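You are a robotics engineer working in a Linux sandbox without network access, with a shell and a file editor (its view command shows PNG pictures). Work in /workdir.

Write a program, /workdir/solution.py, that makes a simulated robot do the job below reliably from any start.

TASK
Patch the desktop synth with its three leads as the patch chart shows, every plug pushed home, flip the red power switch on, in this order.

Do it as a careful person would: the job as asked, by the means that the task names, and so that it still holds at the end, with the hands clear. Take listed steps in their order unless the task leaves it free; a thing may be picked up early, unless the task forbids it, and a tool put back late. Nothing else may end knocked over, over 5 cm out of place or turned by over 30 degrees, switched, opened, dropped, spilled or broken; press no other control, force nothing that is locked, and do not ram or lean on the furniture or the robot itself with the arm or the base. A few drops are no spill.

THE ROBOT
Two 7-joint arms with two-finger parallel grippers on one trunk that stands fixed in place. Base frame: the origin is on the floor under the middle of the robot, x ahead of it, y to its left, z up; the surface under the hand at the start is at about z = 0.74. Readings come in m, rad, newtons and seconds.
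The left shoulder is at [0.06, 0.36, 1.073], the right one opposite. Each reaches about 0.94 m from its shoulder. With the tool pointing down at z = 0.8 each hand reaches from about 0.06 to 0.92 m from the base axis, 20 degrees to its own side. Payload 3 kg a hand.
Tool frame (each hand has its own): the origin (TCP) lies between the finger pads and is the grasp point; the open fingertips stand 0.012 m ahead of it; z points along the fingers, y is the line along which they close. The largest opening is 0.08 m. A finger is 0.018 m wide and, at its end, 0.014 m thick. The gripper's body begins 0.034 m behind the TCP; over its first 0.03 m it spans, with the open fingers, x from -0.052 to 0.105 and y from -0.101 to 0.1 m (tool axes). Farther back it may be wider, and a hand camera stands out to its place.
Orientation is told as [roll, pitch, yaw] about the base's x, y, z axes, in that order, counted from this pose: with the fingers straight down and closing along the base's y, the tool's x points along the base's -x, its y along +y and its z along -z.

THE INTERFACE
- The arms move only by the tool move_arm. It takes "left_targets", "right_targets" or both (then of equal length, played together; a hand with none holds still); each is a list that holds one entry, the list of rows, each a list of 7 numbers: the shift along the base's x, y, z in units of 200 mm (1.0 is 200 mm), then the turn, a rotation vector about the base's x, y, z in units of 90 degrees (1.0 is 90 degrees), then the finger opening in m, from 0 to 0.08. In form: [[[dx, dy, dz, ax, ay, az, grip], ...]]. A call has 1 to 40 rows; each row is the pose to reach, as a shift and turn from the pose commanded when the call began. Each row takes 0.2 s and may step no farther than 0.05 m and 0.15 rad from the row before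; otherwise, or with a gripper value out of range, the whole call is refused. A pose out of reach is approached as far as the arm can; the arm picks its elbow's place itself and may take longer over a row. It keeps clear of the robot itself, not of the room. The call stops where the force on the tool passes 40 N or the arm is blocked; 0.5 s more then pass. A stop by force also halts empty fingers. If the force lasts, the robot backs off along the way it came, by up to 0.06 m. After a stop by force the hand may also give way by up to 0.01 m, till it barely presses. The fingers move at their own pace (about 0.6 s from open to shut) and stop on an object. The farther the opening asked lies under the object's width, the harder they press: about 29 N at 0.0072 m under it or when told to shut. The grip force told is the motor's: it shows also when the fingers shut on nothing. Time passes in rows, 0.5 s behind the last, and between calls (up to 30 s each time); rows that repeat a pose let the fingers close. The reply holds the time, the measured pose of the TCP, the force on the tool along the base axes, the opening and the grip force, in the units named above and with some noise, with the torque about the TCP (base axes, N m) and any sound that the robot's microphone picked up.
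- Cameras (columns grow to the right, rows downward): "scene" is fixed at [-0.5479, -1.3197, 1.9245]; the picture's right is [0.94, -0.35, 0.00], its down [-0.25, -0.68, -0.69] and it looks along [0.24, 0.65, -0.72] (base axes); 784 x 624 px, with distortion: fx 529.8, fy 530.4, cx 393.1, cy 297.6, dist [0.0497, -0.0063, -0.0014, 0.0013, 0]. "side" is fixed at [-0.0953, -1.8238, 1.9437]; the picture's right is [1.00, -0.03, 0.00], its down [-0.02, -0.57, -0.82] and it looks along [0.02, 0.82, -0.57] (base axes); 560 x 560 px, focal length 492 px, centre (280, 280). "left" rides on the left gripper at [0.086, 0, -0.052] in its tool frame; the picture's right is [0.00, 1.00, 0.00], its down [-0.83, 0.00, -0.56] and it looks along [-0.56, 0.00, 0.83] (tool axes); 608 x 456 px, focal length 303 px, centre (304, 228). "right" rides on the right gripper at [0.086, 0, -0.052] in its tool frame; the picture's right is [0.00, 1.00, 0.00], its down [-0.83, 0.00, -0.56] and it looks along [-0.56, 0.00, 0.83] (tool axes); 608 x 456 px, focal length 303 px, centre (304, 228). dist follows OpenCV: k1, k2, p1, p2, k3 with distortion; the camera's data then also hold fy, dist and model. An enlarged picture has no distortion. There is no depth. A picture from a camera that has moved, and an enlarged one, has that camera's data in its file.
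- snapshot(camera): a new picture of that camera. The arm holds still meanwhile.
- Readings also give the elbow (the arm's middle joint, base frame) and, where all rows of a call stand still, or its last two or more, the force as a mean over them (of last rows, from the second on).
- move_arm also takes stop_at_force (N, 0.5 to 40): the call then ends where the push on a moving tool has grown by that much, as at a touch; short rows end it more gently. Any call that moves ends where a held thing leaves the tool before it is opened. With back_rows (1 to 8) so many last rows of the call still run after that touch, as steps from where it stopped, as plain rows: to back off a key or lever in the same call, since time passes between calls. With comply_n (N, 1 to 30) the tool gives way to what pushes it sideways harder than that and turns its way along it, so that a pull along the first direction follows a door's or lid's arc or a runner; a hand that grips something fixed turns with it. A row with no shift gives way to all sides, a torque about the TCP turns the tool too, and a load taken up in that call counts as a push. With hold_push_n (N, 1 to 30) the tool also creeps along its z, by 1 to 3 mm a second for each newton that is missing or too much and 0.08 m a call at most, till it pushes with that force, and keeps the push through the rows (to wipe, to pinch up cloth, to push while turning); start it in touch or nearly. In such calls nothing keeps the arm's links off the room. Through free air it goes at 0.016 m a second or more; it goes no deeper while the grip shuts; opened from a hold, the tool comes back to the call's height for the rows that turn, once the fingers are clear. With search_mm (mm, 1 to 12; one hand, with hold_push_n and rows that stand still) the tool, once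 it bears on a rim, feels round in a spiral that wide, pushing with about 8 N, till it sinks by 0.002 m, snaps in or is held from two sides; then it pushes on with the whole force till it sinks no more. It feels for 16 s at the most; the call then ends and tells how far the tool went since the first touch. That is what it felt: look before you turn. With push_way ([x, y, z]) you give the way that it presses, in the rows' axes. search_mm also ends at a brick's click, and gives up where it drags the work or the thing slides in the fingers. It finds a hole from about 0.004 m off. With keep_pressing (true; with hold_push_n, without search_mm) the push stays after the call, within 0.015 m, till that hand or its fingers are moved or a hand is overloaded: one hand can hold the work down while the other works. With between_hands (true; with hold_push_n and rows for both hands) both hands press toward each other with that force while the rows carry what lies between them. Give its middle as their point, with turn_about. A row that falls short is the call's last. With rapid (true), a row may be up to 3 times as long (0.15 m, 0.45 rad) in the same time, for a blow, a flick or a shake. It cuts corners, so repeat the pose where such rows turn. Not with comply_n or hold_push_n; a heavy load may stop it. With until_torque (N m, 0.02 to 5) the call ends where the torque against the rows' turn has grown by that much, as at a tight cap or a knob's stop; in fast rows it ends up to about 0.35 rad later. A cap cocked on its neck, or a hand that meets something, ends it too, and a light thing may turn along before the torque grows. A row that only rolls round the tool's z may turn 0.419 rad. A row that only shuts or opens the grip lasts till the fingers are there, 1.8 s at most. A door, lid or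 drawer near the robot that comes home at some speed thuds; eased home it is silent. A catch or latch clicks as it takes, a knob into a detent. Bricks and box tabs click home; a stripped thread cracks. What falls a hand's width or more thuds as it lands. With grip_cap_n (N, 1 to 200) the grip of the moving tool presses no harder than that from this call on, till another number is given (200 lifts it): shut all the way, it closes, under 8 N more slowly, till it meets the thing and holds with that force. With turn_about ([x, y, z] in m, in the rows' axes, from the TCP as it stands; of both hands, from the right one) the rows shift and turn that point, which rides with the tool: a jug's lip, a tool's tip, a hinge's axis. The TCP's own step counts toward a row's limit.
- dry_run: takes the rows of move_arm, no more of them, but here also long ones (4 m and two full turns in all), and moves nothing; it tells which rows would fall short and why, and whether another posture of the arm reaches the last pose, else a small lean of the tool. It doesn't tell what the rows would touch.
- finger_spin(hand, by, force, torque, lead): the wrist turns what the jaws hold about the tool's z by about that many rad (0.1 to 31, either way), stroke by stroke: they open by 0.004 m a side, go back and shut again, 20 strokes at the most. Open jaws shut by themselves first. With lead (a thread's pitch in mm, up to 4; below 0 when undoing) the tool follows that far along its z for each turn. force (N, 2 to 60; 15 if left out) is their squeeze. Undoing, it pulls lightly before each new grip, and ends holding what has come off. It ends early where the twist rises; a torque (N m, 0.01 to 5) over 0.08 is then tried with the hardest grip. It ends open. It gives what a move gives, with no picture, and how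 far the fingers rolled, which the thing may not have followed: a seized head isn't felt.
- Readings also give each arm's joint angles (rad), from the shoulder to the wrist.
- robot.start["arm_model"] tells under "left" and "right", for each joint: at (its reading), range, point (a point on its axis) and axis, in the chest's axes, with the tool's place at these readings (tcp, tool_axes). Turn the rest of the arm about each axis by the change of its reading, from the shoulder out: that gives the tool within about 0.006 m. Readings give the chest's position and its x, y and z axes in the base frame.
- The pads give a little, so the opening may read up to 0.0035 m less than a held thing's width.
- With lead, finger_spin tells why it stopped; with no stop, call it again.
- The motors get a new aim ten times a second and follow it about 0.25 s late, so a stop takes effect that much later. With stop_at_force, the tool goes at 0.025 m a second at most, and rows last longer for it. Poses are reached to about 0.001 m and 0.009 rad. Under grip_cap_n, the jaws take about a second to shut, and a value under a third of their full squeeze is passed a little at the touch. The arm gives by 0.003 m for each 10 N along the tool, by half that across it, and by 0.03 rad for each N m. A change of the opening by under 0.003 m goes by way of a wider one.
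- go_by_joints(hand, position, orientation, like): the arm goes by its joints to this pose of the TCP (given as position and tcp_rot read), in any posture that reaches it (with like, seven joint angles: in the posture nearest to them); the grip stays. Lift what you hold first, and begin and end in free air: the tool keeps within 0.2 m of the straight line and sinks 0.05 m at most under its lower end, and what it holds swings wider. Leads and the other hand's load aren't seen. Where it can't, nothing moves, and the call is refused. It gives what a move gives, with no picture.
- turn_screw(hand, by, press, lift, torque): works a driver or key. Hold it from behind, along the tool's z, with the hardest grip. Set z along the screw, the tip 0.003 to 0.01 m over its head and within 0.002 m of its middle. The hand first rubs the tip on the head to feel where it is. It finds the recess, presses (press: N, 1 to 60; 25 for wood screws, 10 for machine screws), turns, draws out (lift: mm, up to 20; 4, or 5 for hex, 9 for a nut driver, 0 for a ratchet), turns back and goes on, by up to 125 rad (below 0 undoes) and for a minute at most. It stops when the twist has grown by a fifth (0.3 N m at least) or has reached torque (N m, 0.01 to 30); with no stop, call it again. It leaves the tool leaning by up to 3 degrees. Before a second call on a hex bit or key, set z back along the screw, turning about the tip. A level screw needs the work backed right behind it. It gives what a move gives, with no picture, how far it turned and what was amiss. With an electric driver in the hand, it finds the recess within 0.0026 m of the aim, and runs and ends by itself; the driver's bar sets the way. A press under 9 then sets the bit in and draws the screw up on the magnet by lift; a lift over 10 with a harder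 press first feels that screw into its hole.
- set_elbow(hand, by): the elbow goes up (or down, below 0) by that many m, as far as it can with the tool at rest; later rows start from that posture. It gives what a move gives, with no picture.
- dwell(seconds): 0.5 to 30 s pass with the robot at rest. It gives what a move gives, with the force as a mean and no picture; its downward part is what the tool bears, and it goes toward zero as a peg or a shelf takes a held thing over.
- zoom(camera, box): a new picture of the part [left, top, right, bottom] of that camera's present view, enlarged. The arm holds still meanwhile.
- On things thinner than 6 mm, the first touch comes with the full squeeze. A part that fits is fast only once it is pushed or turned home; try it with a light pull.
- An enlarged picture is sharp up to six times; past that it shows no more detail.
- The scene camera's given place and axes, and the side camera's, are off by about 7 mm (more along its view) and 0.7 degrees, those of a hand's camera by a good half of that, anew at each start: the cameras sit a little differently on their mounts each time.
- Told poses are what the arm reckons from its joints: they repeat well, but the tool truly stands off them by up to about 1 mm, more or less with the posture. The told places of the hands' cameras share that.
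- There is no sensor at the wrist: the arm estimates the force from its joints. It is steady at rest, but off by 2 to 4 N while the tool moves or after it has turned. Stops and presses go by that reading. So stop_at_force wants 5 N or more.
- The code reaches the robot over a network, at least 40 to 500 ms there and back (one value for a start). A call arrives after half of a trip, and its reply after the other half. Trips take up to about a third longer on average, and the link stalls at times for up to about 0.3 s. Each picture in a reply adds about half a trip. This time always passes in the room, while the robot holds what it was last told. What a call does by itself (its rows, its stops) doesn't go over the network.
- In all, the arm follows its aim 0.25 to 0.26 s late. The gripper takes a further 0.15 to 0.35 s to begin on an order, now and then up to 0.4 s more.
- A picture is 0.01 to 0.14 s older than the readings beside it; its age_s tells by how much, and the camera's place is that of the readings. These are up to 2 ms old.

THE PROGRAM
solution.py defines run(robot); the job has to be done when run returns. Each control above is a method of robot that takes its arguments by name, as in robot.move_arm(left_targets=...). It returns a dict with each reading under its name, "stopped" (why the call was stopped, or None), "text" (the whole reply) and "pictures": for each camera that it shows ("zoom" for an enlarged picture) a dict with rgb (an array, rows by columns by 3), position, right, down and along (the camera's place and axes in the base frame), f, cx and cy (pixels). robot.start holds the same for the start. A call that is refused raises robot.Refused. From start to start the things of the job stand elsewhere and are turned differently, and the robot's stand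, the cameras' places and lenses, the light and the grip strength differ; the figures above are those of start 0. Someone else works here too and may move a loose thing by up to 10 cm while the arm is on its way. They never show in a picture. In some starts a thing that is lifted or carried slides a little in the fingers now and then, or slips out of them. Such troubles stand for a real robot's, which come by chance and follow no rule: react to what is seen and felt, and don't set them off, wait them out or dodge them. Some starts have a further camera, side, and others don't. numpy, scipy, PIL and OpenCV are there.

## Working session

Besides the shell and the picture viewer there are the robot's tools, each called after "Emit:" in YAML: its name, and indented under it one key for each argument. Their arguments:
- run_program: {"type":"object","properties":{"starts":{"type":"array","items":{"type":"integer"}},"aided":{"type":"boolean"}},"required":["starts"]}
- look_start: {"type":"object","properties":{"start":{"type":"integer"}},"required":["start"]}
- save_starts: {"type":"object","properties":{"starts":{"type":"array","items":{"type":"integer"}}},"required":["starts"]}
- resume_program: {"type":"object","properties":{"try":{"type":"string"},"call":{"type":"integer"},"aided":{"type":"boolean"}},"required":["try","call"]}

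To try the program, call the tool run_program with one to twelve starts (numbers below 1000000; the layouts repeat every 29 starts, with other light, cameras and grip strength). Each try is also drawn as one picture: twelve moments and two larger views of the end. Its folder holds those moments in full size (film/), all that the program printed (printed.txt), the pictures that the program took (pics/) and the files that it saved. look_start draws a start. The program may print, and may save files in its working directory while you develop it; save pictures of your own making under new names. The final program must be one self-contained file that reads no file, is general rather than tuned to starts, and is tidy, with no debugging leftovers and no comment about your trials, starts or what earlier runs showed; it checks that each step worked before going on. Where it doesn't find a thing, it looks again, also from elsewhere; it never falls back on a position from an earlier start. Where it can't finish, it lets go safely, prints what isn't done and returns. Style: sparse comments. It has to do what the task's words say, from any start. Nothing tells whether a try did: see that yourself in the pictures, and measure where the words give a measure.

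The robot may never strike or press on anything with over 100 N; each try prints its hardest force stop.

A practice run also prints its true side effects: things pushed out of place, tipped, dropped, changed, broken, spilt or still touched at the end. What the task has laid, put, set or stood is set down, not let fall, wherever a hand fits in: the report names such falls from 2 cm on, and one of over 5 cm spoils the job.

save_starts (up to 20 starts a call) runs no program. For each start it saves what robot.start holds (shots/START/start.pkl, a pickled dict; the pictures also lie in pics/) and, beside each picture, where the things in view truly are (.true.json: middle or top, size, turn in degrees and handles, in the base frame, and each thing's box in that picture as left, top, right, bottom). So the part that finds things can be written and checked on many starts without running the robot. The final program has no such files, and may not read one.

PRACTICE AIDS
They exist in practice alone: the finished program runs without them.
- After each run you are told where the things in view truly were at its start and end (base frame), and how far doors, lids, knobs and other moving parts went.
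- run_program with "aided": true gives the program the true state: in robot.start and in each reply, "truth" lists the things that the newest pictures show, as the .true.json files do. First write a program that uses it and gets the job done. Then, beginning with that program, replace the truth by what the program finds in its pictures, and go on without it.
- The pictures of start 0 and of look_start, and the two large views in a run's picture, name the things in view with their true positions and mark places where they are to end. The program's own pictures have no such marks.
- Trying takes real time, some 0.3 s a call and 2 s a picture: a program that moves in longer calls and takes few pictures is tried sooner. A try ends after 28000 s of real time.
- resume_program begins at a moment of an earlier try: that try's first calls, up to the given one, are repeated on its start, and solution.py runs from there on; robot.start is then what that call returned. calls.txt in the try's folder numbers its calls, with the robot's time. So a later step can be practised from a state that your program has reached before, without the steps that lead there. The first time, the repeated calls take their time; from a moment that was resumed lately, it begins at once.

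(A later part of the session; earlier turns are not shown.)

View /workdir/v/m0.png

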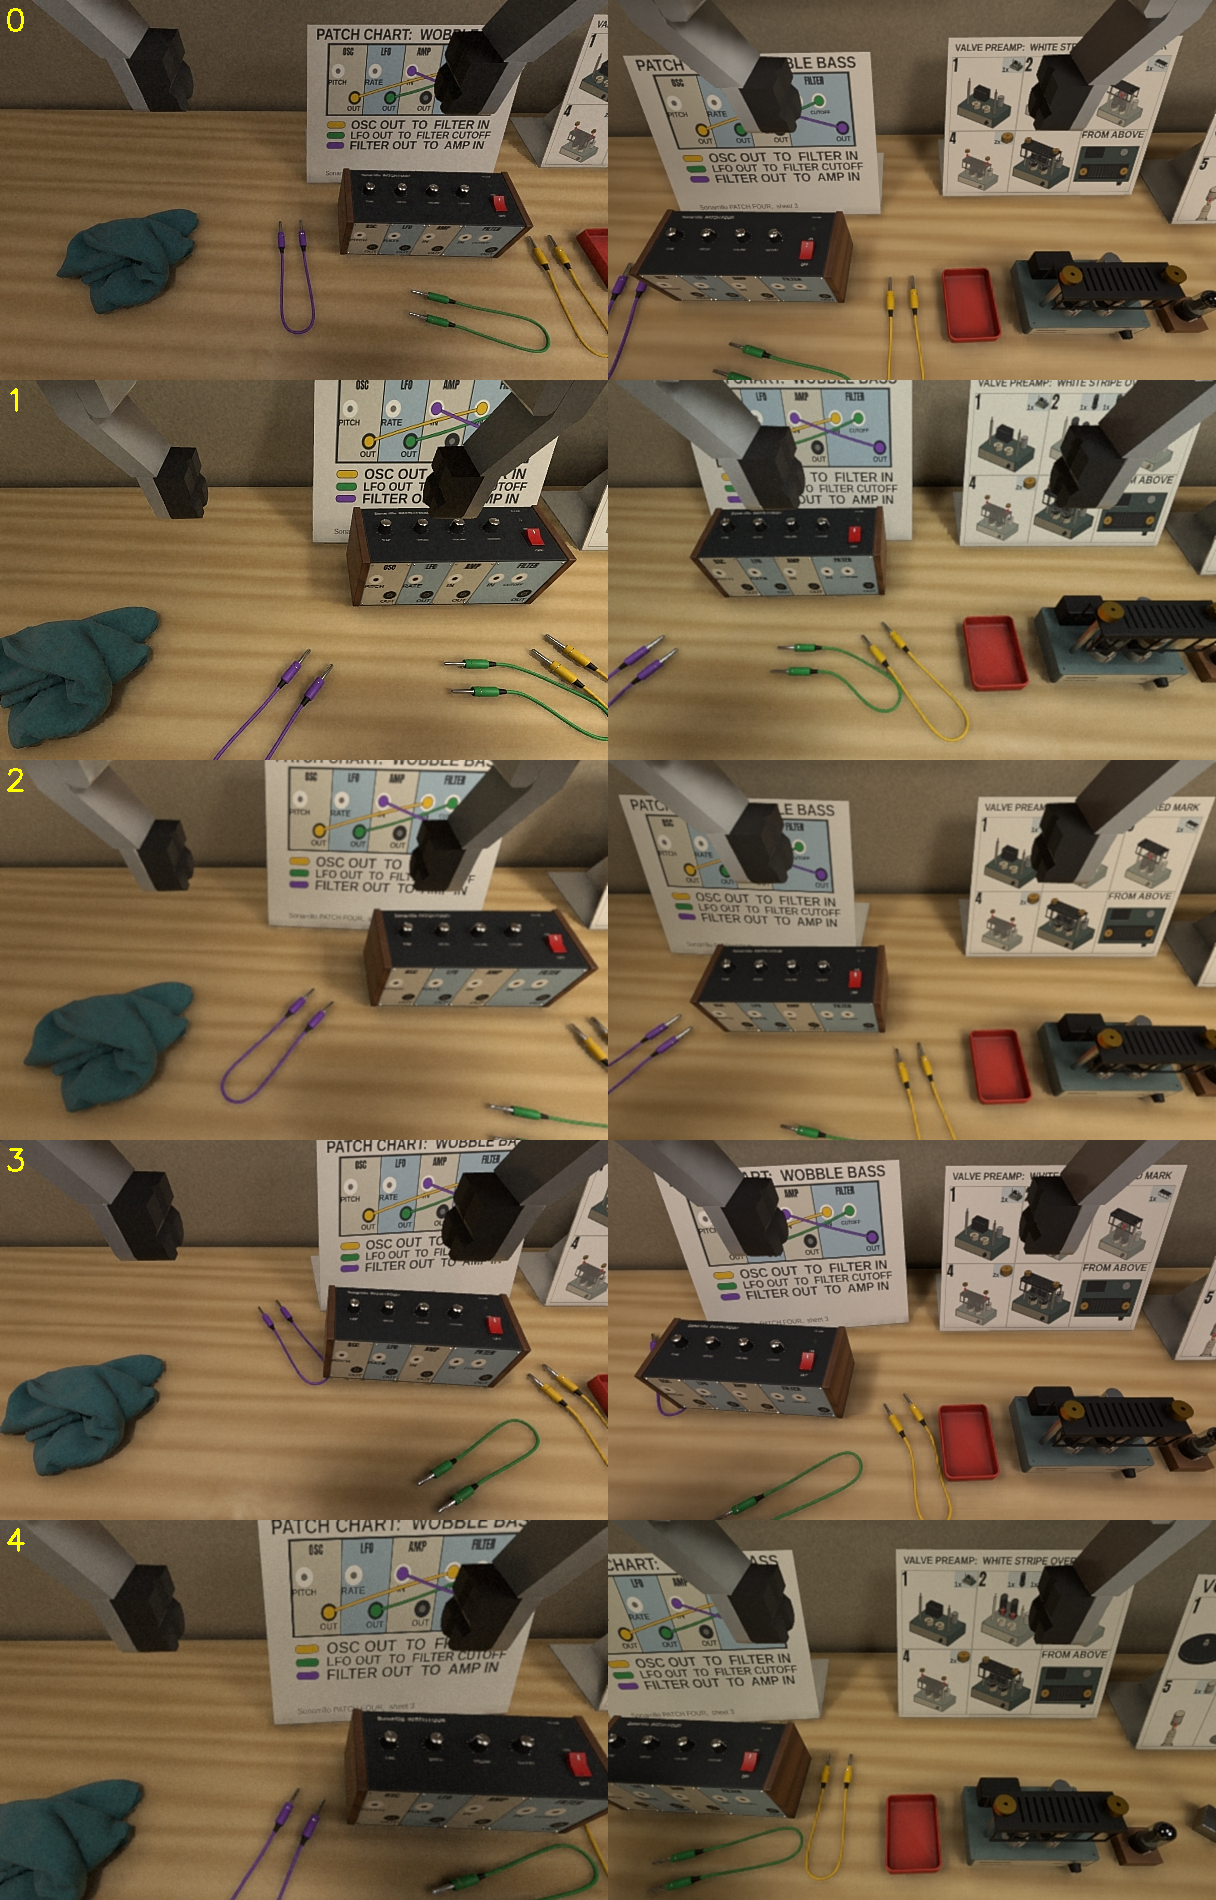

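View /workdir/v/m1.png

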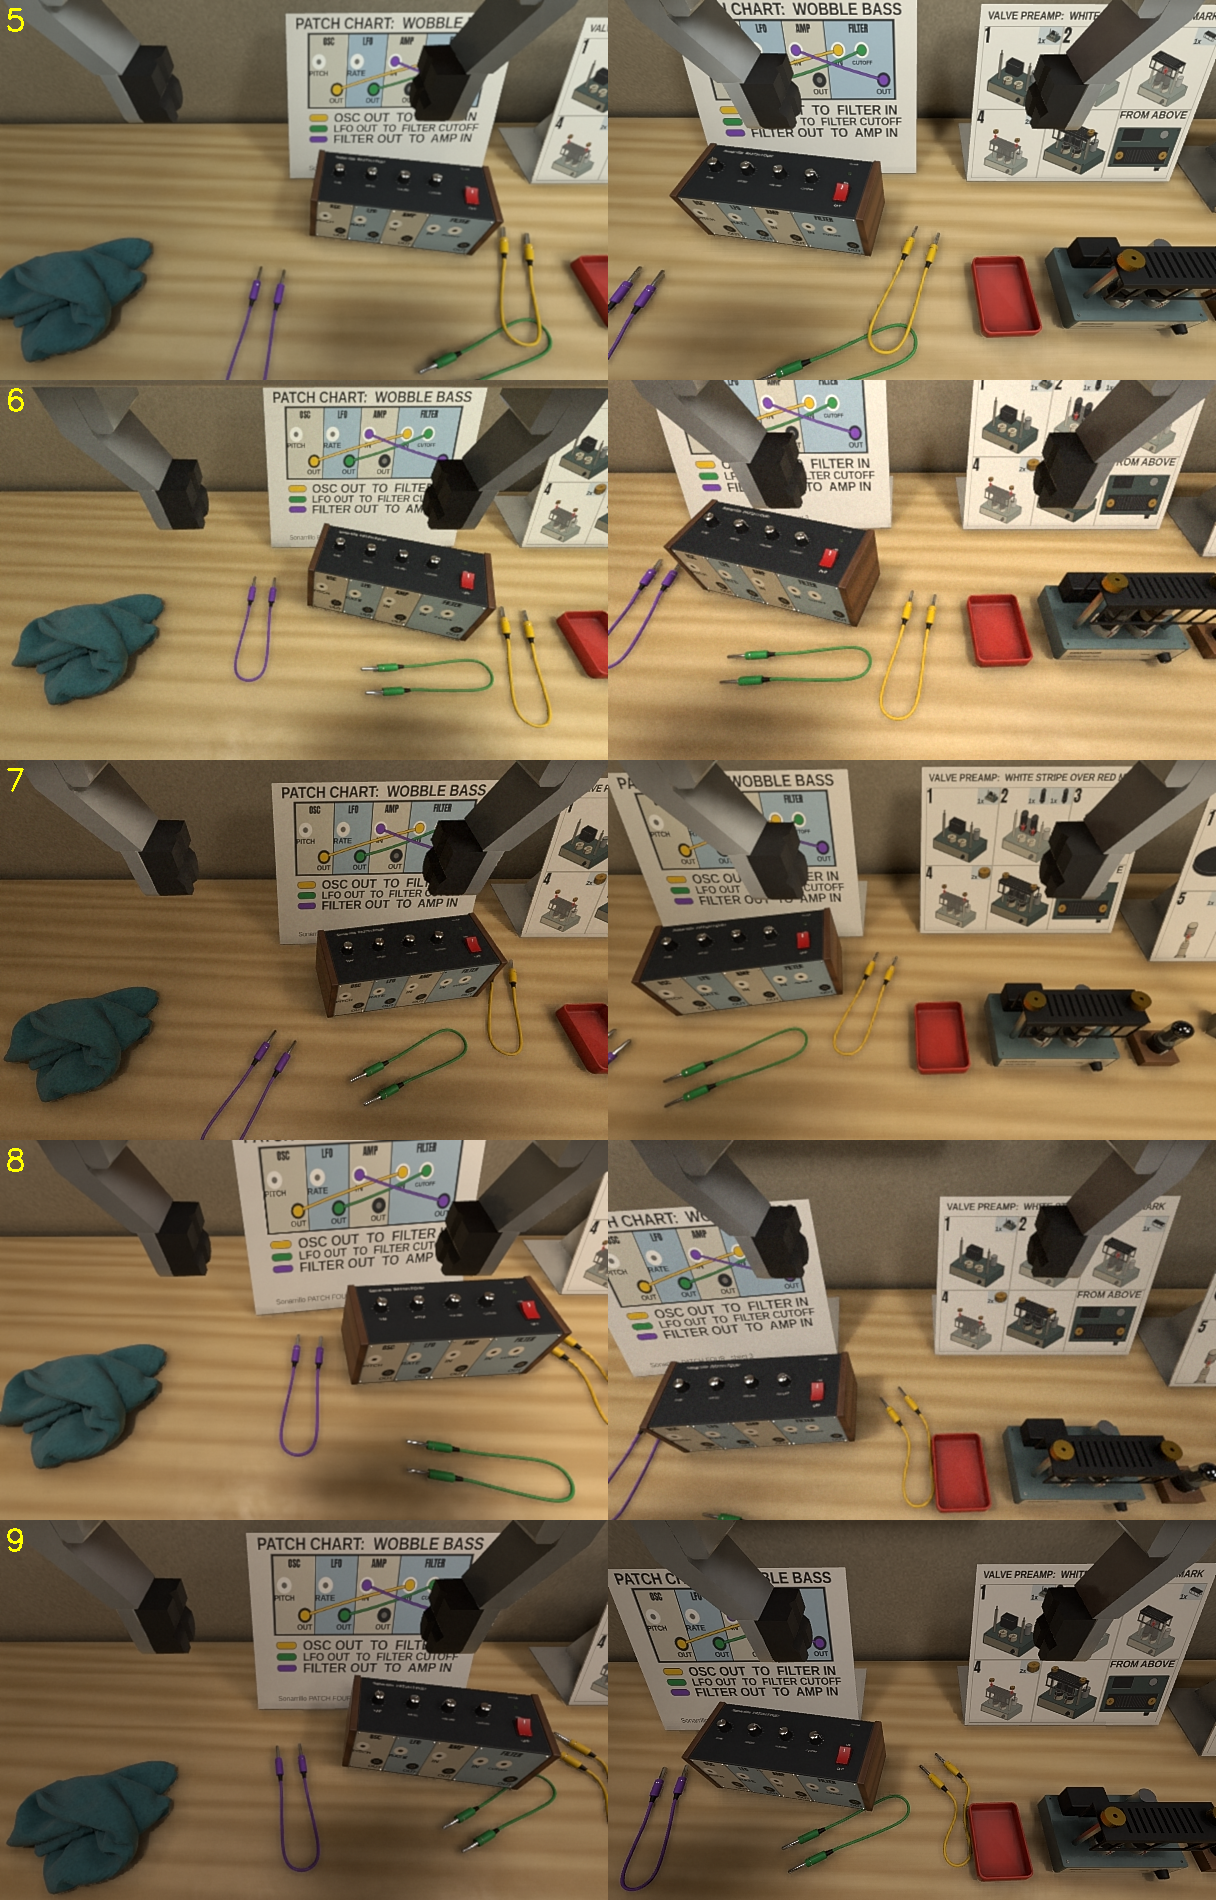

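View /workdir/v/m2.png

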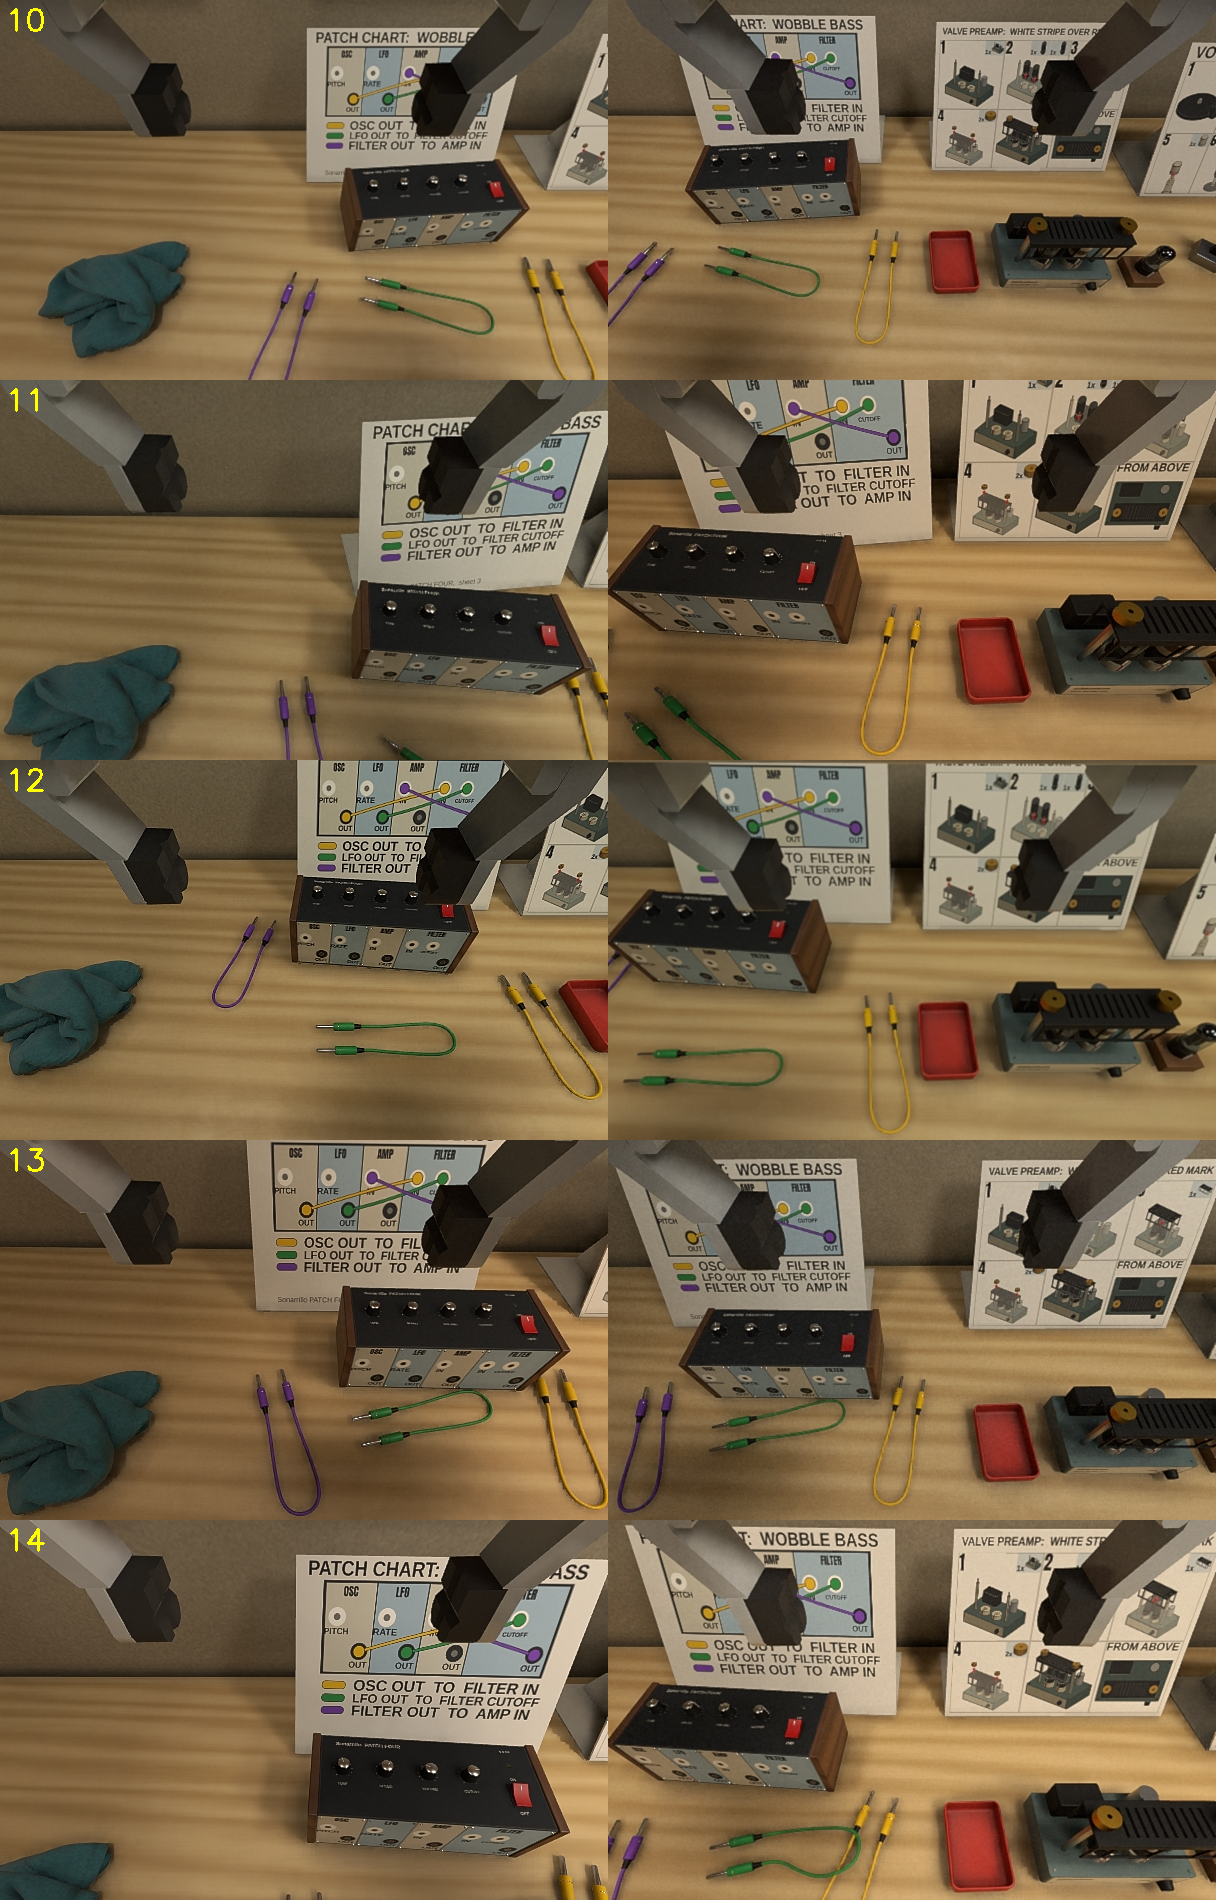

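```bash
cd /workdir; cat > tr.py <<'E'
import json,glob,sys
for s in range(15):
    T={}
    for f in glob.glob(f'shots/{s}/pics/*.true.json'):
        for t in json.load(open(f))['things']:
            T[(t['name'],tuple(t.get('centre',t.get('top',[]))))]=t
    print('==',s)
    for k in sorted(T):
        t=T[k]
        if 'valve' in k[0] or 'thumb' in k[0]: continue
        print('  ',k,t.get('yaw',''),t.get('axis',''),t.get('now',''))
E
python3 tr.py
```

```text
== 0
   ('desktop synth cutoff knob', (0.746, -0.008, 0.86))  [0.0, 0.0, -1.0] 75.0
   ('green synth lead', (0.546, -0.068, 0.743))   
   ('green synth plug', (0.557, 0.05, 0.747)) -16.0  
   ('green synth plug', (0.598, 0.039, 0.747)) -16.0  
   ('purple synth lead', (0.606, 0.281, 0.743))   
   ('purple synth plug', (0.721, 0.312, 0.747)) -85.0  
   ('purple synth plug', (0.725, 0.27, 0.747)) -85.0  
   ('red power switch', (0.72, -0.063, 0.856))  [0.02, 1.0, 0.0] -14.0
   ('yellow synth lead', (0.572, -0.215, 0.743))   
   ('yellow synth plug', (0.688, -0.187, 0.747)) -87.0  
   ('yellow synth plug', (0.69, -0.229, 0.747)) -87.0  
== 1
   ('desktop synth speed knob', (0.808, 0.016, 0.86))  [0.0, 0.0, -1.0] 40.0
   ('desktop synth tune knob', (0.807, 0.071, 0.86))  [0.0, 0.0, -1.0] -20.0
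   ('desktop synth volume knob', (0.808, -0.039, 0.86))  [0.0, 0.0, -1.0] -60.0
   ('green synth lead', (0.581, -0.162, 0.743))   
   ('green synth plug', (0.59, -0.054, 0.747)) 0.0  
   ('green synth plug', (0.633, -0.054, 0.747)) 0.0  
   ('purple synth lead', (0.519, 0.26, 0.743))   
   ('purple synth plug', (0.601, 0.174, 0.747)) -127.0  
   ('purple synth plug', (0.626, 0.208, 0.747)) -127.0  
   ('red power switch', (0.785, -0.148, 0.856))  [-0.01, 1.0, 0.0] -14.0
   ('yellow synth lead', (0.549, -0.27, 0.743))   
   ('yellow synth plug', (0.627, -0.18, 0.747)) -51.0  
   ('yellow synth plug', (0.653, -0.213, 0.747)) -51.0  
== 2
   ('desktop synth cutoff knob', (0.803, -0.127, 0.86))  [0.0, 0.0, -1.0] 75.0
   ('desktop synth speed knob', (0.804, -0.02, 0.86))  [0.0, 0.0, -1.0] 40.0
   ('desktop synth tune knob', (0.804, 0.035, 0.86))  [0.0, 0.0, -1.0] -20.0
   ('green synth lead', (0.524, -0.218, 0.743))   
   ('green synth plug', (0.526, -0.099, 0.747)) -11.0  
   ('green synth plug', (0.567, -0.107, 0.747)) -11.0  
   ('purple synth lead', (0.64, 0.256, 0.743))   
   ('purple synth plug', (0.717, 0.165, 0.747)) -130.0  
   ('purple synth plug', (0.744, 0.197, 0.747)) -130.0  
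   ('red power switch', (0.779, -0.183, 0.856))  [0.0, 1.0, 0.0] -14.0
   ('yellow synth lead', (0.562, -0.313, 0.743))   
   ('yellow synth plug', (0.668, -0.259, 0.747)) -73.0  
   ('yellow synth plug', (0.68, -0.299, 0.747)) -73.0  
== 3
   ('desktop synth speed knob', (0.798, 0.091, 0.86))  [0.0, 0.0, -1.0] 40.0
   ('desktop synth tune knob', (0.802, 0.146, 0.861))  [0.0, 0.0, -1.0] -20.0
   ('desktop synth volume knob', (0.794, 0.036, 0.86))  [0.0, 0.0, -1.0] -60.0
   ('green synth lead', (0.608, -0.085, 0.743))   
   ('green synth plug', (0.533, 0.007, 0.747)) 29.0  
   ('green synth plug', (0.569, 0.028, 0.747)) 29.0  
   ('purple synth lead', (0.791, 0.228, 0.743))   
   ('purple synth plug', (0.883, 0.304, 0.747)) -60.0  
   ('purple synth plug', (0.904, 0.268, 0.747)) -60.0  
   ('red power switch', (0.762, -0.07, 0.856))  [0.07, 1.0, 0.0] -14.0
   ('yellow synth lead', (0.614, -0.259, 0.743))   
   ('yellow synth plug', (0.712, -0.202, 0.747)) -60.0  
   ('yellow synth plug', (0.733, -0.238, 0.747)) -60.0  
== 4
   ('desktop synth cutoff knob', (0.768, -0.028, 0.86))  [0.0, 0.0, -1.0] 75.0
   ('desktop synth speed knob', (0.773, 0.079, 0.86))  [0.0, 0.0, -1.0] 40.0
   ('desktop synth tune knob', (0.775, 0.134, 0.86))  [0.0, 0.0, -1.0] -20.0
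   ('desktop synth volume knob', (0.77, 0.024, 0.86))  [0.0, 0.0, -1.0] -60.0
   ('green synth lead', (0.642, -0.074, 0.743))   
   ('green synth plug', (0.591, 0.033, 0.747)) 16.0  
   ('green synth plug', (0.631, 0.044, 0.747)) 16.0  
   ('purple synth lead', (0.619, 0.297, 0.743))   
   ('purple synth plug', (0.714, 0.226, 0.747)) -116.0  
   ('purple synth plug', (0.733, 0.264, 0.747)) -116.0  
   ('red power switch', (0.74, -0.083, 0.856))  [0.05, 1.0, 0.0] -14.0
   ('yellow synth lead', (0.672, -0.184, 0.743))   
   ('yellow synth plug', (0.789, -0.205, 0.747)) -90.0  
   ('yellow synth plug', (0.789, -0.163, 0.747)) -90.0  
== 5
   ('desktop synth cutoff knob', (0.775, -0.071, 0.86))  [0.0, 0.0, -1.0] 75.0
   ('desktop synth tune knob', (0.799, 0.089, 0.86))  [0.0, 0.0, -1.0] -20.0
   ('desktop synth volume knob', (0.783, -0.02, 0.86))  [0.0, 0.0, -1.0] -60.0
   ('green synth lead', (0.534, -0.169, 0.743))   
   ('green synth plug', (0.472, -0.067, 0.747)) 21.0  
   ('green synth plug', (0.511, -0.052, 0.747)) 22.0  
   ('purple synth lead', (0.517, 0.232, 0.743))   
   ('purple synth plug', (0.629, 0.192, 0.747)) -100.0  
   ('purple synth plug', (0.636, 0.234, 0.747)) -100.0  
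   ('red power switch', (0.743, -0.123, 0.856))  [0.15, 0.99, 0.0] -14.0
   ('scrap tray', (0.62, -0.375, 0.754)) -88.0  
   ('yellow synth lead', (0.603, -0.209, 0.746))   
   ('yellow synth plug', (0.706, -0.268, 0.747)) -109.0  
   ('yellow synth plug', (0.721, -0.228, 0.747)) -110.0  
== 6
   ('desktop synth cutoff knob', (0.771, -0.064, 0.86))  [0.0, 0.0, -1.0] 75.0
   ('desktop synth tune knob', (0.814, 0.092, 0.86))  [0.0, 0.0, -1.0] -20.0
   ('green synth lead', (0.614, -0.098, 0.743))   
   ('green synth plug', (0.585, 0.018, 0.747)) 4.0  
   ('green synth plug', (0.627, 0.02, 0.747)) 4.0  
   ('purple synth lead', (0.678, 0.249, 0.743))   
   ('purple synth plug', (0.793, 0.22, 0.747)) -94.0  
   ('purple synth plug', (0.796, 0.262, 0.747)) -94.0  
   ('red power switch', (0.732, -0.111, 0.856))  [0.27, 0.96, 0.0] -14.0
   ('scrap tray', (0.67, -0.375, 0.754)) -88.0  
   ('yellow synth lead', (0.6, -0.224, 0.743))   
   ('yellow synth plug', (0.71, -0.269, 0.747)) -102.0  
   ('yellow synth plug', (0.719, -0.228, 0.747)) -102.0  
== 7
   ('desktop synth tune knob', (0.788, 0.175, 0.86))  [0.0, 0.0, -1.0] -20.0
   ('green synth lead', (0.645, 0.025, 0.743))   
   ('green synth plug', (0.574, 0.12, 0.747)) 26.0  
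   ('green synth plug', (0.612, 0.139, 0.747)) 26.0  
   ('purple synth lead', (0.543, 0.357, 0.743))   
   ('purple synth plug', (0.636, 0.282, 0.747)) -119.0  
   ('purple synth plug', (0.656, 0.319, 0.747)) -119.0  
   ('red power switch', (0.798, -0.044, 0.856))  [-0.15, 0.99, 0.0] -14.0
   ('yellow synth lead', (0.712, -0.129, 0.743))   
   ('yellow synth plug', (0.818, -0.183, 0.747)) -107.0  
   ('yellow synth plug', (0.831, -0.143, 0.747)) -107.0  
== 8
   ('desktop synth cutoff knob', (0.785, -0.038, 0.86))  [0.0, 0.0, -1.0] 75.0
   ('desktop synth speed knob', (0.778, 0.069, 0.86))  [0.0, 0.0, -1.0] 40.0
   ('desktop synth tune knob', (0.774, 0.124, 0.86))  [0.0, 0.0, -1.0] -20.0
   ('desktop synth volume knob', (0.782, 0.014, 0.86))  [0.0, 0.0, -1.0] -60.0
   ('green synth lead', (0.557, -0.062, 0.743))   
   ('green synth plug', (0.557, 0.057, 0.747)) -10.0  
   ('green synth plug', (0.598, 0.049, 0.747)) -10.0  
   ('purple synth lead', (0.656, 0.243, 0.743))   
   ('purple synth plug', (0.771, 0.211, 0.747)) -96.0  
   ('purple synth plug', (0.775, 0.253, 0.747)) -96.0  
   ('red power switch', (0.765, -0.096, 0.856))  [-0.07, 1.0, 0.0] -14.0
   ('yellow synth lead', (0.69, -0.257, 0.743))   
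   ('yellow synth plug', (0.785, -0.205, 0.747)) -55.0  
   ('yellow synth plug', (0.809, -0.239, 0.747)) -55.0  
== 9
   ('desktop synth cutoff knob', (0.758, -0.071, 0.86))  [0.0, 0.0, -1.0] 75.0
   ('desktop synth speed knob', (0.775, 0.035, 0.86))  [0.0, 0.0, -1.0] 40.0
   ('desktop synth tune knob', (0.784, 0.089, 0.86))  [0.0, 0.0, -1.0] -20.0
   ('desktop synth volume knob', (0.766, -0.02, 0.86))  [0.0, 0.0, -1.0] -60.0
   ('green synth lead', (0.66, -0.159, 0.743))   
   ('green synth plug', (0.588, -0.064, 0.747)) 27.0  
   ('green synth plug', (0.625, -0.045, 0.747)) 27.0  
   ('purple synth lead', (0.617, 0.219, 0.743))   
   ('purple synth plug', (0.73, 0.255, 0.747)) -83.0  
   ('purple synth plug', (0.735, 0.213, 0.747)) -83.0  
   ('red power switch', (0.724, -0.122, 0.857))  [0.16, 0.99, 0.0] -14.0
   ('yellow synth lead', (0.654, -0.315, 0.743))   
   ('yellow synth plug', (0.742, -0.272, 0.747)) -49.0  
   ('yellow synth plug', (0.77, -0.303, 0.747)) -49.0  
== 10
   ('green synth lead', (0.643, -0.002, 0.743))   
   ('green synth plug', (0.654, 0.116, 0.747)) -16.0  
   ('green synth plug', (0.695, 0.105, 0.747)) -16.0  
   ('purple synth lead', (0.563, 0.301, 0.743))   
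   ('purple synth plug', (0.667, 0.243, 0.747)) -109.0  
   ('purple synth plug', (0.681, 0.283, 0.747)) -109.0  
   ('red power switch', (0.824, -0.088, 0.856))  [-0.08, 1.0, 0.0] -14.0
   ('yellow synth lead', (0.592, -0.18, 0.743))   
   ('yellow synth plug', (0.707, -0.212, 0.747)) -95.0  
   ('yellow synth plug', (0.711, -0.171, 0.747)) -96.0  
== 11
   ('desktop synth cutoff knob', (0.725, -0.069, 0.86))  [0.0, 0.0, -1.0] 75.0
   ('desktop synth tune knob', (0.738, 0.092, 0.86))  [0.0, 0.0, -1.0] -20.0
   ('green synth lead', (0.477, -0.017, 0.743))   
   ('green synth plug', (0.526, 0.092, 0.747)) -35.0  
   ('green synth plug', (0.56, 0.068, 0.747)) -35.0  
   ('purple synth lead', (0.52, 0.211, 0.743))   
   ('purple synth plug', (0.633, 0.25, 0.747)) -81.0  
   ('purple synth plug', (0.639, 0.209, 0.747)) -81.0  
   ('red power switch', (0.696, -0.123, 0.856))  [0.08, 1.0, 0.0] -14.0
   ('scrap tray', (0.62, -0.375, 0.754)) -88.0  
   ('yellow synth lead', (0.567, -0.228, 0.743))   
   ('yellow synth plug', (0.679, -0.268, 0.747)) -99.0  
   ('yellow synth plug', (0.686, -0.227, 0.747)) -99.0  
== 12
   ('green synth lead', (0.63, 0.003, 0.743))   
   ('green synth plug', (0.607, 0.119, 0.747)) 1.0  
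   ('green synth plug', (0.649, 0.12, 0.747)) 1.0  
   ('purple synth lead', (0.759, 0.303, 0.743))   
   ('purple synth plug', (0.866, 0.251, 0.747)) -106.0  
   ('purple synth plug', (0.877, 0.291, 0.747)) -106.0  
   ('red power switch', (0.809, -0.06, 0.856))  [0.09, 1.0, 0.0] -14.0
   ('scrap tray', (0.67, -0.325, 0.754)) -88.0  
   ('yellow synth lead', (0.608, -0.234, 0.743))   
   ('yellow synth plug', (0.721, -0.196, 0.747)) -82.0  
   ('yellow synth plug', (0.727, -0.237, 0.747)) -82.0  
== 13
   ('desktop synth cutoff knob', (0.772, 0.035, 0.86))  [0.0, 0.0, -1.0] 75.0
   ('desktop synth speed knob', (0.773, 0.142, 0.86))  [0.0, 0.0, -1.0] 40.0
   ('desktop synth tune knob', (0.774, 0.197, 0.86))  [0.0, 0.0, -1.0] -20.0
   ('desktop synth volume knob', (0.772, 0.087, 0.86))  [0.0, 0.0, -1.0] -60.0
   ('green synth lead', (0.665, 0.068, 0.743))   
   ('green synth plug', (0.617, 0.177, 0.747)) 14.0  
   ('green synth plug', (0.658, 0.187, 0.747)) 14.0  
   ('purple synth lead', (0.586, 0.315, 0.743))   
   ('purple synth plug', (0.693, 0.366, 0.747)) -75.0  
   ('purple synth plug', (0.705, 0.326, 0.747)) -74.0  
   ('red power switch', (0.746, -0.021, 0.856))  [0.02, 1.0, 0.0] -14.0
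   ('yellow synth lead', (0.596, -0.098, 0.743))   
   ('yellow synth plug', (0.707, -0.14, 0.747)) -100.0  
   ('yellow synth plug', (0.715, -0.099, 0.747)) -100.0  
== 14
   ('desktop synth cutoff knob', (0.782, -0.058, 0.86))  [0.0, 0.0, -1.0] 75.0
   ('desktop synth speed knob', (0.789, 0.049, 0.86))  [0.0, 0.0, -1.0] 40.0
   ('desktop synth tune knob', (0.793, 0.104, 0.86))  [0.0, 0.0, -1.0] -20.0
   ('desktop synth volume knob', (0.785, -0.006, 0.86))  [0.0, 0.0, -1.0] -60.0
   ('green synth lead', (0.615, -0.138, 0.747))   
   ('green synth plug', (0.584, -0.029, 0.747)) 15.0  
   ('green synth plug', (0.624, -0.019, 0.747)) 15.0  
   ('purple synth lead', (0.505, 0.145, 0.743))   
   ('purple synth plug', (0.621, 0.174, 0.747)) -86.0  
   ('purple synth plug', (0.624, 0.132, 0.747)) -86.0  
   ('red power switch', (0.753, -0.112, 0.856))  [0.07, 1.0, 0.0] -14.0
   ('yellow synth lead', (0.556, -0.191, 0.743))   
   ('yellow synth plug', (0.661, -0.246, 0.747)) -108.0  
   ('yellow synth plug', (0.674, -0.206, 0.747)) -108.0  
```

```bash
cd /workdir; mkdir -p dev; cat > dev/base0.py <<'E'
import numpy as np, cv2, pickle, time
from scipy.spatial.transform import Rotation as Rot
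R0=np.diag([-1.,1.,-1.])
def rpy(r,p,y): return Rot.from_euler('xyz',[r,p,y],degrees=True).as_matrix()@R0
class B:
    def __init__(s,robot):
        s.r=robot; s.last=robot.start; s.grip={h:min(0.08,s.last[h+'_width']) if s.last[h+'_grasp_force']<3 else 0.0 for h in('left','right')}; s.log=[]
    def pose(s,h):
        return np.array(s.last[h+'_position']),Rot.from_euler('xyz',s.last[h+'_tcp_rot']).as_matrix()@R0
    def go(s,h,p=None,R=None,grip=None,step=0.04,ang=0.13,hold=0,v=True,**kw):
        p0,Ra=s.pose(h)
        p=p0 if p is None else np.array(p); R=Ra if R is None else R
        if grip is not None: s.grip[h]=grip
        rv=Rot.from_matrix(R@Ra.T).as_rotvec(); d=p-p0
        n=int(min(40-hold,max(1,np.ceil(np.linalg.norm(d)/step),np.ceil(np.linalg.norm(rv)/ang))))
        rows=[[*(d*k/n/0.2),*(rv*k/n/(np.pi/2)),s.grip[h]] for k in list(range(1,n+1))+[n]*hold]
        s.last=s.r.move_arm(**{h+'_targets':[[list(map(float,r)) for r in rows]]},**kw)
        if v: s.say(h,p)
        return s.last
    def say(s,h,p=None):
        L=s.last
        print('t',L['t'],h,'want',None if p is None else np.round(p,4),'at',L[h+'_position'],np.round(np.degrees(L[h+'_tcp_rot']),1),'F',L[h+'_ft_force'],'T',L[h+'_torque'],'w',L[h+'_width'],L[h+'_grasp_force'],'stop',L['stopped'],list(L.get('pictures',{})))
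        ex=[l for l in L['text'].split('\n') if not l.startswith(('left_','right_','chest','t:'))]
        if ex: print('   ',ex)
    def snap(s,c,name):
        r=s.r.snapshot(camera=c); s.keep(name,r,r['pictures'][c]); return r
    def zoom(s,c,box,name):
        r=s.r.zoom(camera=c,box=[int(b) for b in box]); s.keep(name,r,r['pictures']['zoom']); return r
    def keep(s,name,r,P):
        pickle.dump(dict(pic=P,reply={k:v for k,v in r.items() if k!='pictures'},last={k:v for k,v in s.last.items() if k!='pictures'}),open(name+'.pkl','wb'))
def proj(P,X):
    d=np.asarray(X)-P['position']; z=d@P['along']
    return np.stack([P['cx']+P['f']*(d@P['right'])/z,P['cy']+P['f']*(d@P['down'])/z],-1)
E
cat > dev/e1.py <<'E'
def run(robot):
    b=B(robot)
    b.go('left',[0.58,0.05,0.93],rpy(0,-30,0))
    print(b.last['text'])
    r=b.snap('left','a'); print(r['text'],list(r))
    b.go('left',[0.62,0.05,0.87],rpy(0,-45,0))
    b.snap('left','b')
    r=b.zoom('left',[20,100,320,325],'bz1'); print(r['text'],{k:(v.shape if k=='rgb' else v) for k,v in r['pictures']['zoom'].items()})
    b.zoom('left',[290,100,590,325],'bz2')
    b.go('left',[0.62,0.05,0.87],rpy(0,25,0))
    r=b.snap('left','c')
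    u=proj(r['pictures']['left'],[0.578,0.045,0.747])
    b.zoom('left',[u[0]-100,u[1]-75,u[0]+100,u[1]+75],'cz')
    b.go('left',[0.74,0.02,1.0],rpy(0,20,0))
    b.snap('left','d')
    b.go('left',[0.55,0.12,1.0],rpy(0,0,0),grip=0.02)
    b.go('right',[0.55,-0.10,1.10],rpy(0,-50,90))
    b.snap('right','e')
    b.zoom('right',[152,114,456,342],'ez')
    b.go('left',[0.55,0.12,1.0],rpy(0,0,-90),grip=0.02)
    b.snap('right','f')
    b.snap('left','g')
E
cat dev/base0.py dev/e1.py > solution.py
```

```text
(no output)
```

Emit:
run_program:
  starts: [0]
  aided: true

```text
start 0: the program ran to its end; ended at 20 s after 18 calls; force stops 0; side effects: none; picture: runs/002_start0/film.png
truly, at the start (base frame, m): yellow synth lead middle [0.572, -0.215, 0.743]; yellow synth plug middle [0.688, -0.187, 0.747], turned -87.0 degrees; yellow synth plug middle [0.69, -0.229, 0.747], turned -87.0 degrees; green synth lead middle [0.546, -0.068, 0.743]; green synth plug middle [0.557, 0.05, 0.747], turned -16.0 degrees; green synth plug middle [0.598, 0.039, 0.747], turned -16.0 degrees; purple synth lead middle [0.606, 0.281, 0.743]; purple synth plug middle [0.721, 0.312, 0.747], turned -85.0 degrees; purple synth plug middle [0.725, 0.27, 0.747], turned -85.0 degrees; red power switch middle [0.72, -0.063, 0.856], turned to -14.0 degrees (shut -14.0, open 14.0); thumb nut middle [0.656, -0.437, 0.892], turned -90.0 degrees; valve guard middle [0.656, -0.505, 0.859], turned -90.0 degrees; desktop synth cutoff knob middle [0.746, -0.008, 0.86], turned to 75.0 degrees (shut -140.0, open 140.0)
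truly, at the end (base frame, m): yellow synth lead middle [0.572, -0.215, 0.743]; yellow synth plug middle [0.688, -0.187, 0.747], turned -87.0 degrees; yellow synth plug middle [0.69, -0.229, 0.747], turned -87.0 degrees; green synth lead middle [0.546, -0.068, 0.743]; green synth plug middle [0.557, 0.05, 0.747], turned -16.0 degrees; green synth plug middle [0.598, 0.039, 0.747], turned -16.0 degrees; purple synth lead middle [0.606, 0.281, 0.743]; purple synth plug middle [0.721, 0.312, 0.747], turned -85.0 degrees; purple synth plug middle [0.725, 0.27, 0.747], turned -85.0 degrees; red power switch middle [0.72, -0.063, 0.856], turned to -14.0 degrees (shut -14.0, open 14.0); desktop synth speed knob middle [0.748, 0.099, 0.86], turned to 40.0 degrees (shut -140.0, open 140.0); desktop synth tune knob middle [0.749, 0.154, 0.86], turned to -20.0 degrees (shut -140.0, open 140.0); desktop synth volume knob middle [0.747, 0.044, 0.86], turned to -60.0 degrees (shut -140.0, open 140.0); desktop synth cutoff knob middle [0.746, -0.008, 0.86], turned to 75.0 degrees (shut -140.0, open 140.0); desktop synth middle [0.741, 0.044, 0.797], turned -91.0 degrees; thumb nut middle [0.656, -0.437, 0.892], turned -90.0 degrees
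truly, parts that move: red power switch turns from -14 (shut) to 14 (open) degrees: -14 at the start, -14 to -14 on the way, -14 at the end; desktop synth cutoff knob turns from -140 (shut) to 140 (open) degrees: 75 at the start, 75 to 75 on the way, 75 at the end; desktop synth volume knob turns from -140 (shut) to 140 (open) degrees: -60 at the start, -60 to -60 on the way, -60 at the end; desktop synth speed knob turns from -140 (shut) to 140 (open) degrees: 40 at the start, 40 to 40 on the way, 40 at the end; desktop synth tune knob turns from -140 (shut) to 140 (open) degrees: -20 at the start, -20 to -20 on the way, -20 at the end
ft_force: [-2.3, 0.7, 1.0]
left_torque: [-0.12, 0.07, 0.24]
left_width: 0.0801
left_grasp_force: 0.0
left_joint angles: [0.216, 0.278, 0.302, 2.213, -1.051, 0.37, 1.431]
left_elbow: [0.2131, 0.301, 1.355]
right_position: [0.5721, -0.229, 1.2113]
right_tcp_rot: [-0.002, -0.002, 0.0]
right_ft_force: [-0.4, -0.4, 0.4]
right_torque: [0.0, -0.01, -0.09]
right_width: 0.0801
right_grasp_force: 0.1
right_joint angles: [0.154, -0.106, 0.093, 1.833, 0.009, 1.415, 0.243]
right_elbow: [0.106, -0.3452, 1.3961]
left joints allow a turn about the tool's z of: [5.236, -0.698]
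chest position: [-0.0004, 0.0001, 1.0731]
chest axes: [[1.0, -0.0001, 0.0003], [0.0001, 1.0, -0.0001], [-0.0003, 0.0001, 1.0]]
taken ['stopped', 'text', 'taken', 'truth', 'pictures']
t 5.5 left want [0.62 0.05 0.87] at [0.6201, 0.049, 0.8697] [ -0.1 -45.2  -0.2] F [-0.5, 0.6, 0.5] T [-0.15, 0.09, 0.31] w 0.0801 0.1 stop None []
    ["left joints allow a turn about the tool's z of: [6.109, -2.793]"]
2.03 times; it has an f, cx and cy of its own {'position': array([0.5219, 0.0507, 0.844 ]), 'right': array([ 0.0041,  1.    , -0.0012]), 'down': array([1.815e-01, 5.000e-04, 9.834e-01]), 'along': array([ 0.9834, -0.0043, -0.1815]), 'f': 614.0, 'cx': 575.6, 'cy': 259.4, 'age_s': 0.14, 'rgb': (456, 608, 3)}
t 8.6 left want [0.62 0.05 0.87] at [0.6199, 0.05, 0.8696] [ 0.3 25.1  0.2] F [-1.4, 0.1, -0.2] T [0.27, -0.2, -0.01] w 0.0801 0.0 stop None []
    ["left joints allow a turn about the tool's z of: [4.538, -1.745]"]
t 10.5 left want [0.74 0.02 1.  ] at [0.7063, 0.0297, 0.9627] [ 0.1 21.3  0.3] F [-0.8, 1.7, 0.4] T [0.07, -0.11, 0.0] w 0.0801 0.1 stop None []
    ['left hand out of reach, approached as far as the arm can: row 4 (row 4: the arm is stretched; short by 0.015 m and 0.0 rad)', "left joints allow a turn about the tool's z of: [4.189, -1.571]"]
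t 13.0 left want [0.55 0.12 1.  ] at [0.5493, 0.1198, 0.9996] [-0.1 -0.1 -0.2] F [-0.4, -0.8, 0.1] T [0.39, -0.09, -0.03] w 0.0203 0.1 stop None []
    ["left joints allow a turn about the tool's z of: [4.014, -1.571]"]
t 16.4 right want [ 0.55 -0.1   1.1 ] at [0.5499, -0.0997, 1.1005] [ -0.5 -50.   90.5] F [1.1, 0.8, 3.3] T [-0.21, 0.44, 0.26] w 0.0801 0.0 stop None []
    ["right joints allow a turn about the tool's z of: [3.84, -1.745]"]
t 19.8 left want [0.55 0.12 1.  ] at [0.55, 0.12, 1.0004] [ -0.1   0.2 -90.2] F [0.8, 0.4, -0.4] T [-0.14, -0.11, -0.33] w 0.0203 0.1 stop None []
    ["left joints allow a turn about the tool's z of: [2.443, -3.142]"]
```

```bash
cd /workdir; ls runs runs/002_start0 runs/002_start0/*/ ; cat runs/002_start0/calls.txt | cut -c1-200
```

```text
runs:
002_start0

runs/002_start0:
a.pkl
b.pkl
bz1.pkl
bz2.pkl
c.pkl
calls.txt
cz.pkl
d.pkl
e.pkl
ez.pkl
f.pkl
film
film.png
g.pkl
pics
printed.txt
solution.py

runs/002_start0/film/:
00_0s.png
01_0s.png
02_6s.png
03_6s.png
04_6s.png
05_11s.png
06_11s.png
07_16s.png
08_16s.png
09_16s.png
10_20s.png
11_20s.png

runs/002_start0/pics/:
000_left.json
000_left.png
000_right.json
000_right.png
000_scene.json
000_scene.png
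000_side.json
000_side.png
002_left.json
002_left.png
005_left.json
005_left.png
006_zoom.json
006_zoom.png
007_zoom.json
007_zoom.png
009_left.json
009_left.png
010_zoom.json
010_zoom.png
012_left.json
012_left.png
017_right.json
017_right.png
018_zoom.json
018_zoom.png
020_right.json
020_right.png
021_left.json
021_left.png
1 2.6 s move_arm
2 2.7 s snapshot
3 5.5 s move_arm
4 5.6 s snapshot
5 5.7 s zoom
6 5.8 s zoom
7 8.6 s move_arm
8 8.7 s snapshot
9 8.8 s zoom
10 10.5 s move_arm
11 10.6 s snapshot
12 13.0 s move_arm
13 16.4 s move_arm
14 16.5 s snapshot
15 16.6 s zoom
16 19.8 s move_arm
17 19.9 s snapshot
18 20.0 s snapshot
```

```bash
cd /workdir; cat > sh.py <<'E'
import pickle,sys,cv2,numpy as np
# usage: sh.py out cols scale files...
out,cols,sc=sys.argv[1],int(sys.argv[2]),float(sys.argv[3])
ims=[]
for f in sys.argv[4:]:
    im=pickle.load(open(f,'rb'))['pic']['rgb'][:,:,::-1] if f.endswith('pkl') else cv2.imread(f)
    if im.shape[:2]==(456,608): im=im[::-1,::-1]
    im=cv2.resize(im,(int(608*sc),int(456*sc)),interpolation=cv2.INTER_AREA if sc<1 else cv2.INTER_CUBIC)
    cv2.putText(im,f.split('/')[-1][:-4],(3,14),0,0.5,(0,255,255),1)
    ims.append(im)
while len(ims)%cols: ims.append(ims[0]*0)
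cv2.imwrite('v/'+out+'.png',np.vstack([np.hstack(ims[i:i+cols]) for i in range(0,len(ims),cols)]))
E
R=runs/002_start0; python3 sh.py a 2 1 $R/{a,b,bz2,bz1,cz,d,e,f}.pkl
```

```text
(no output)
```

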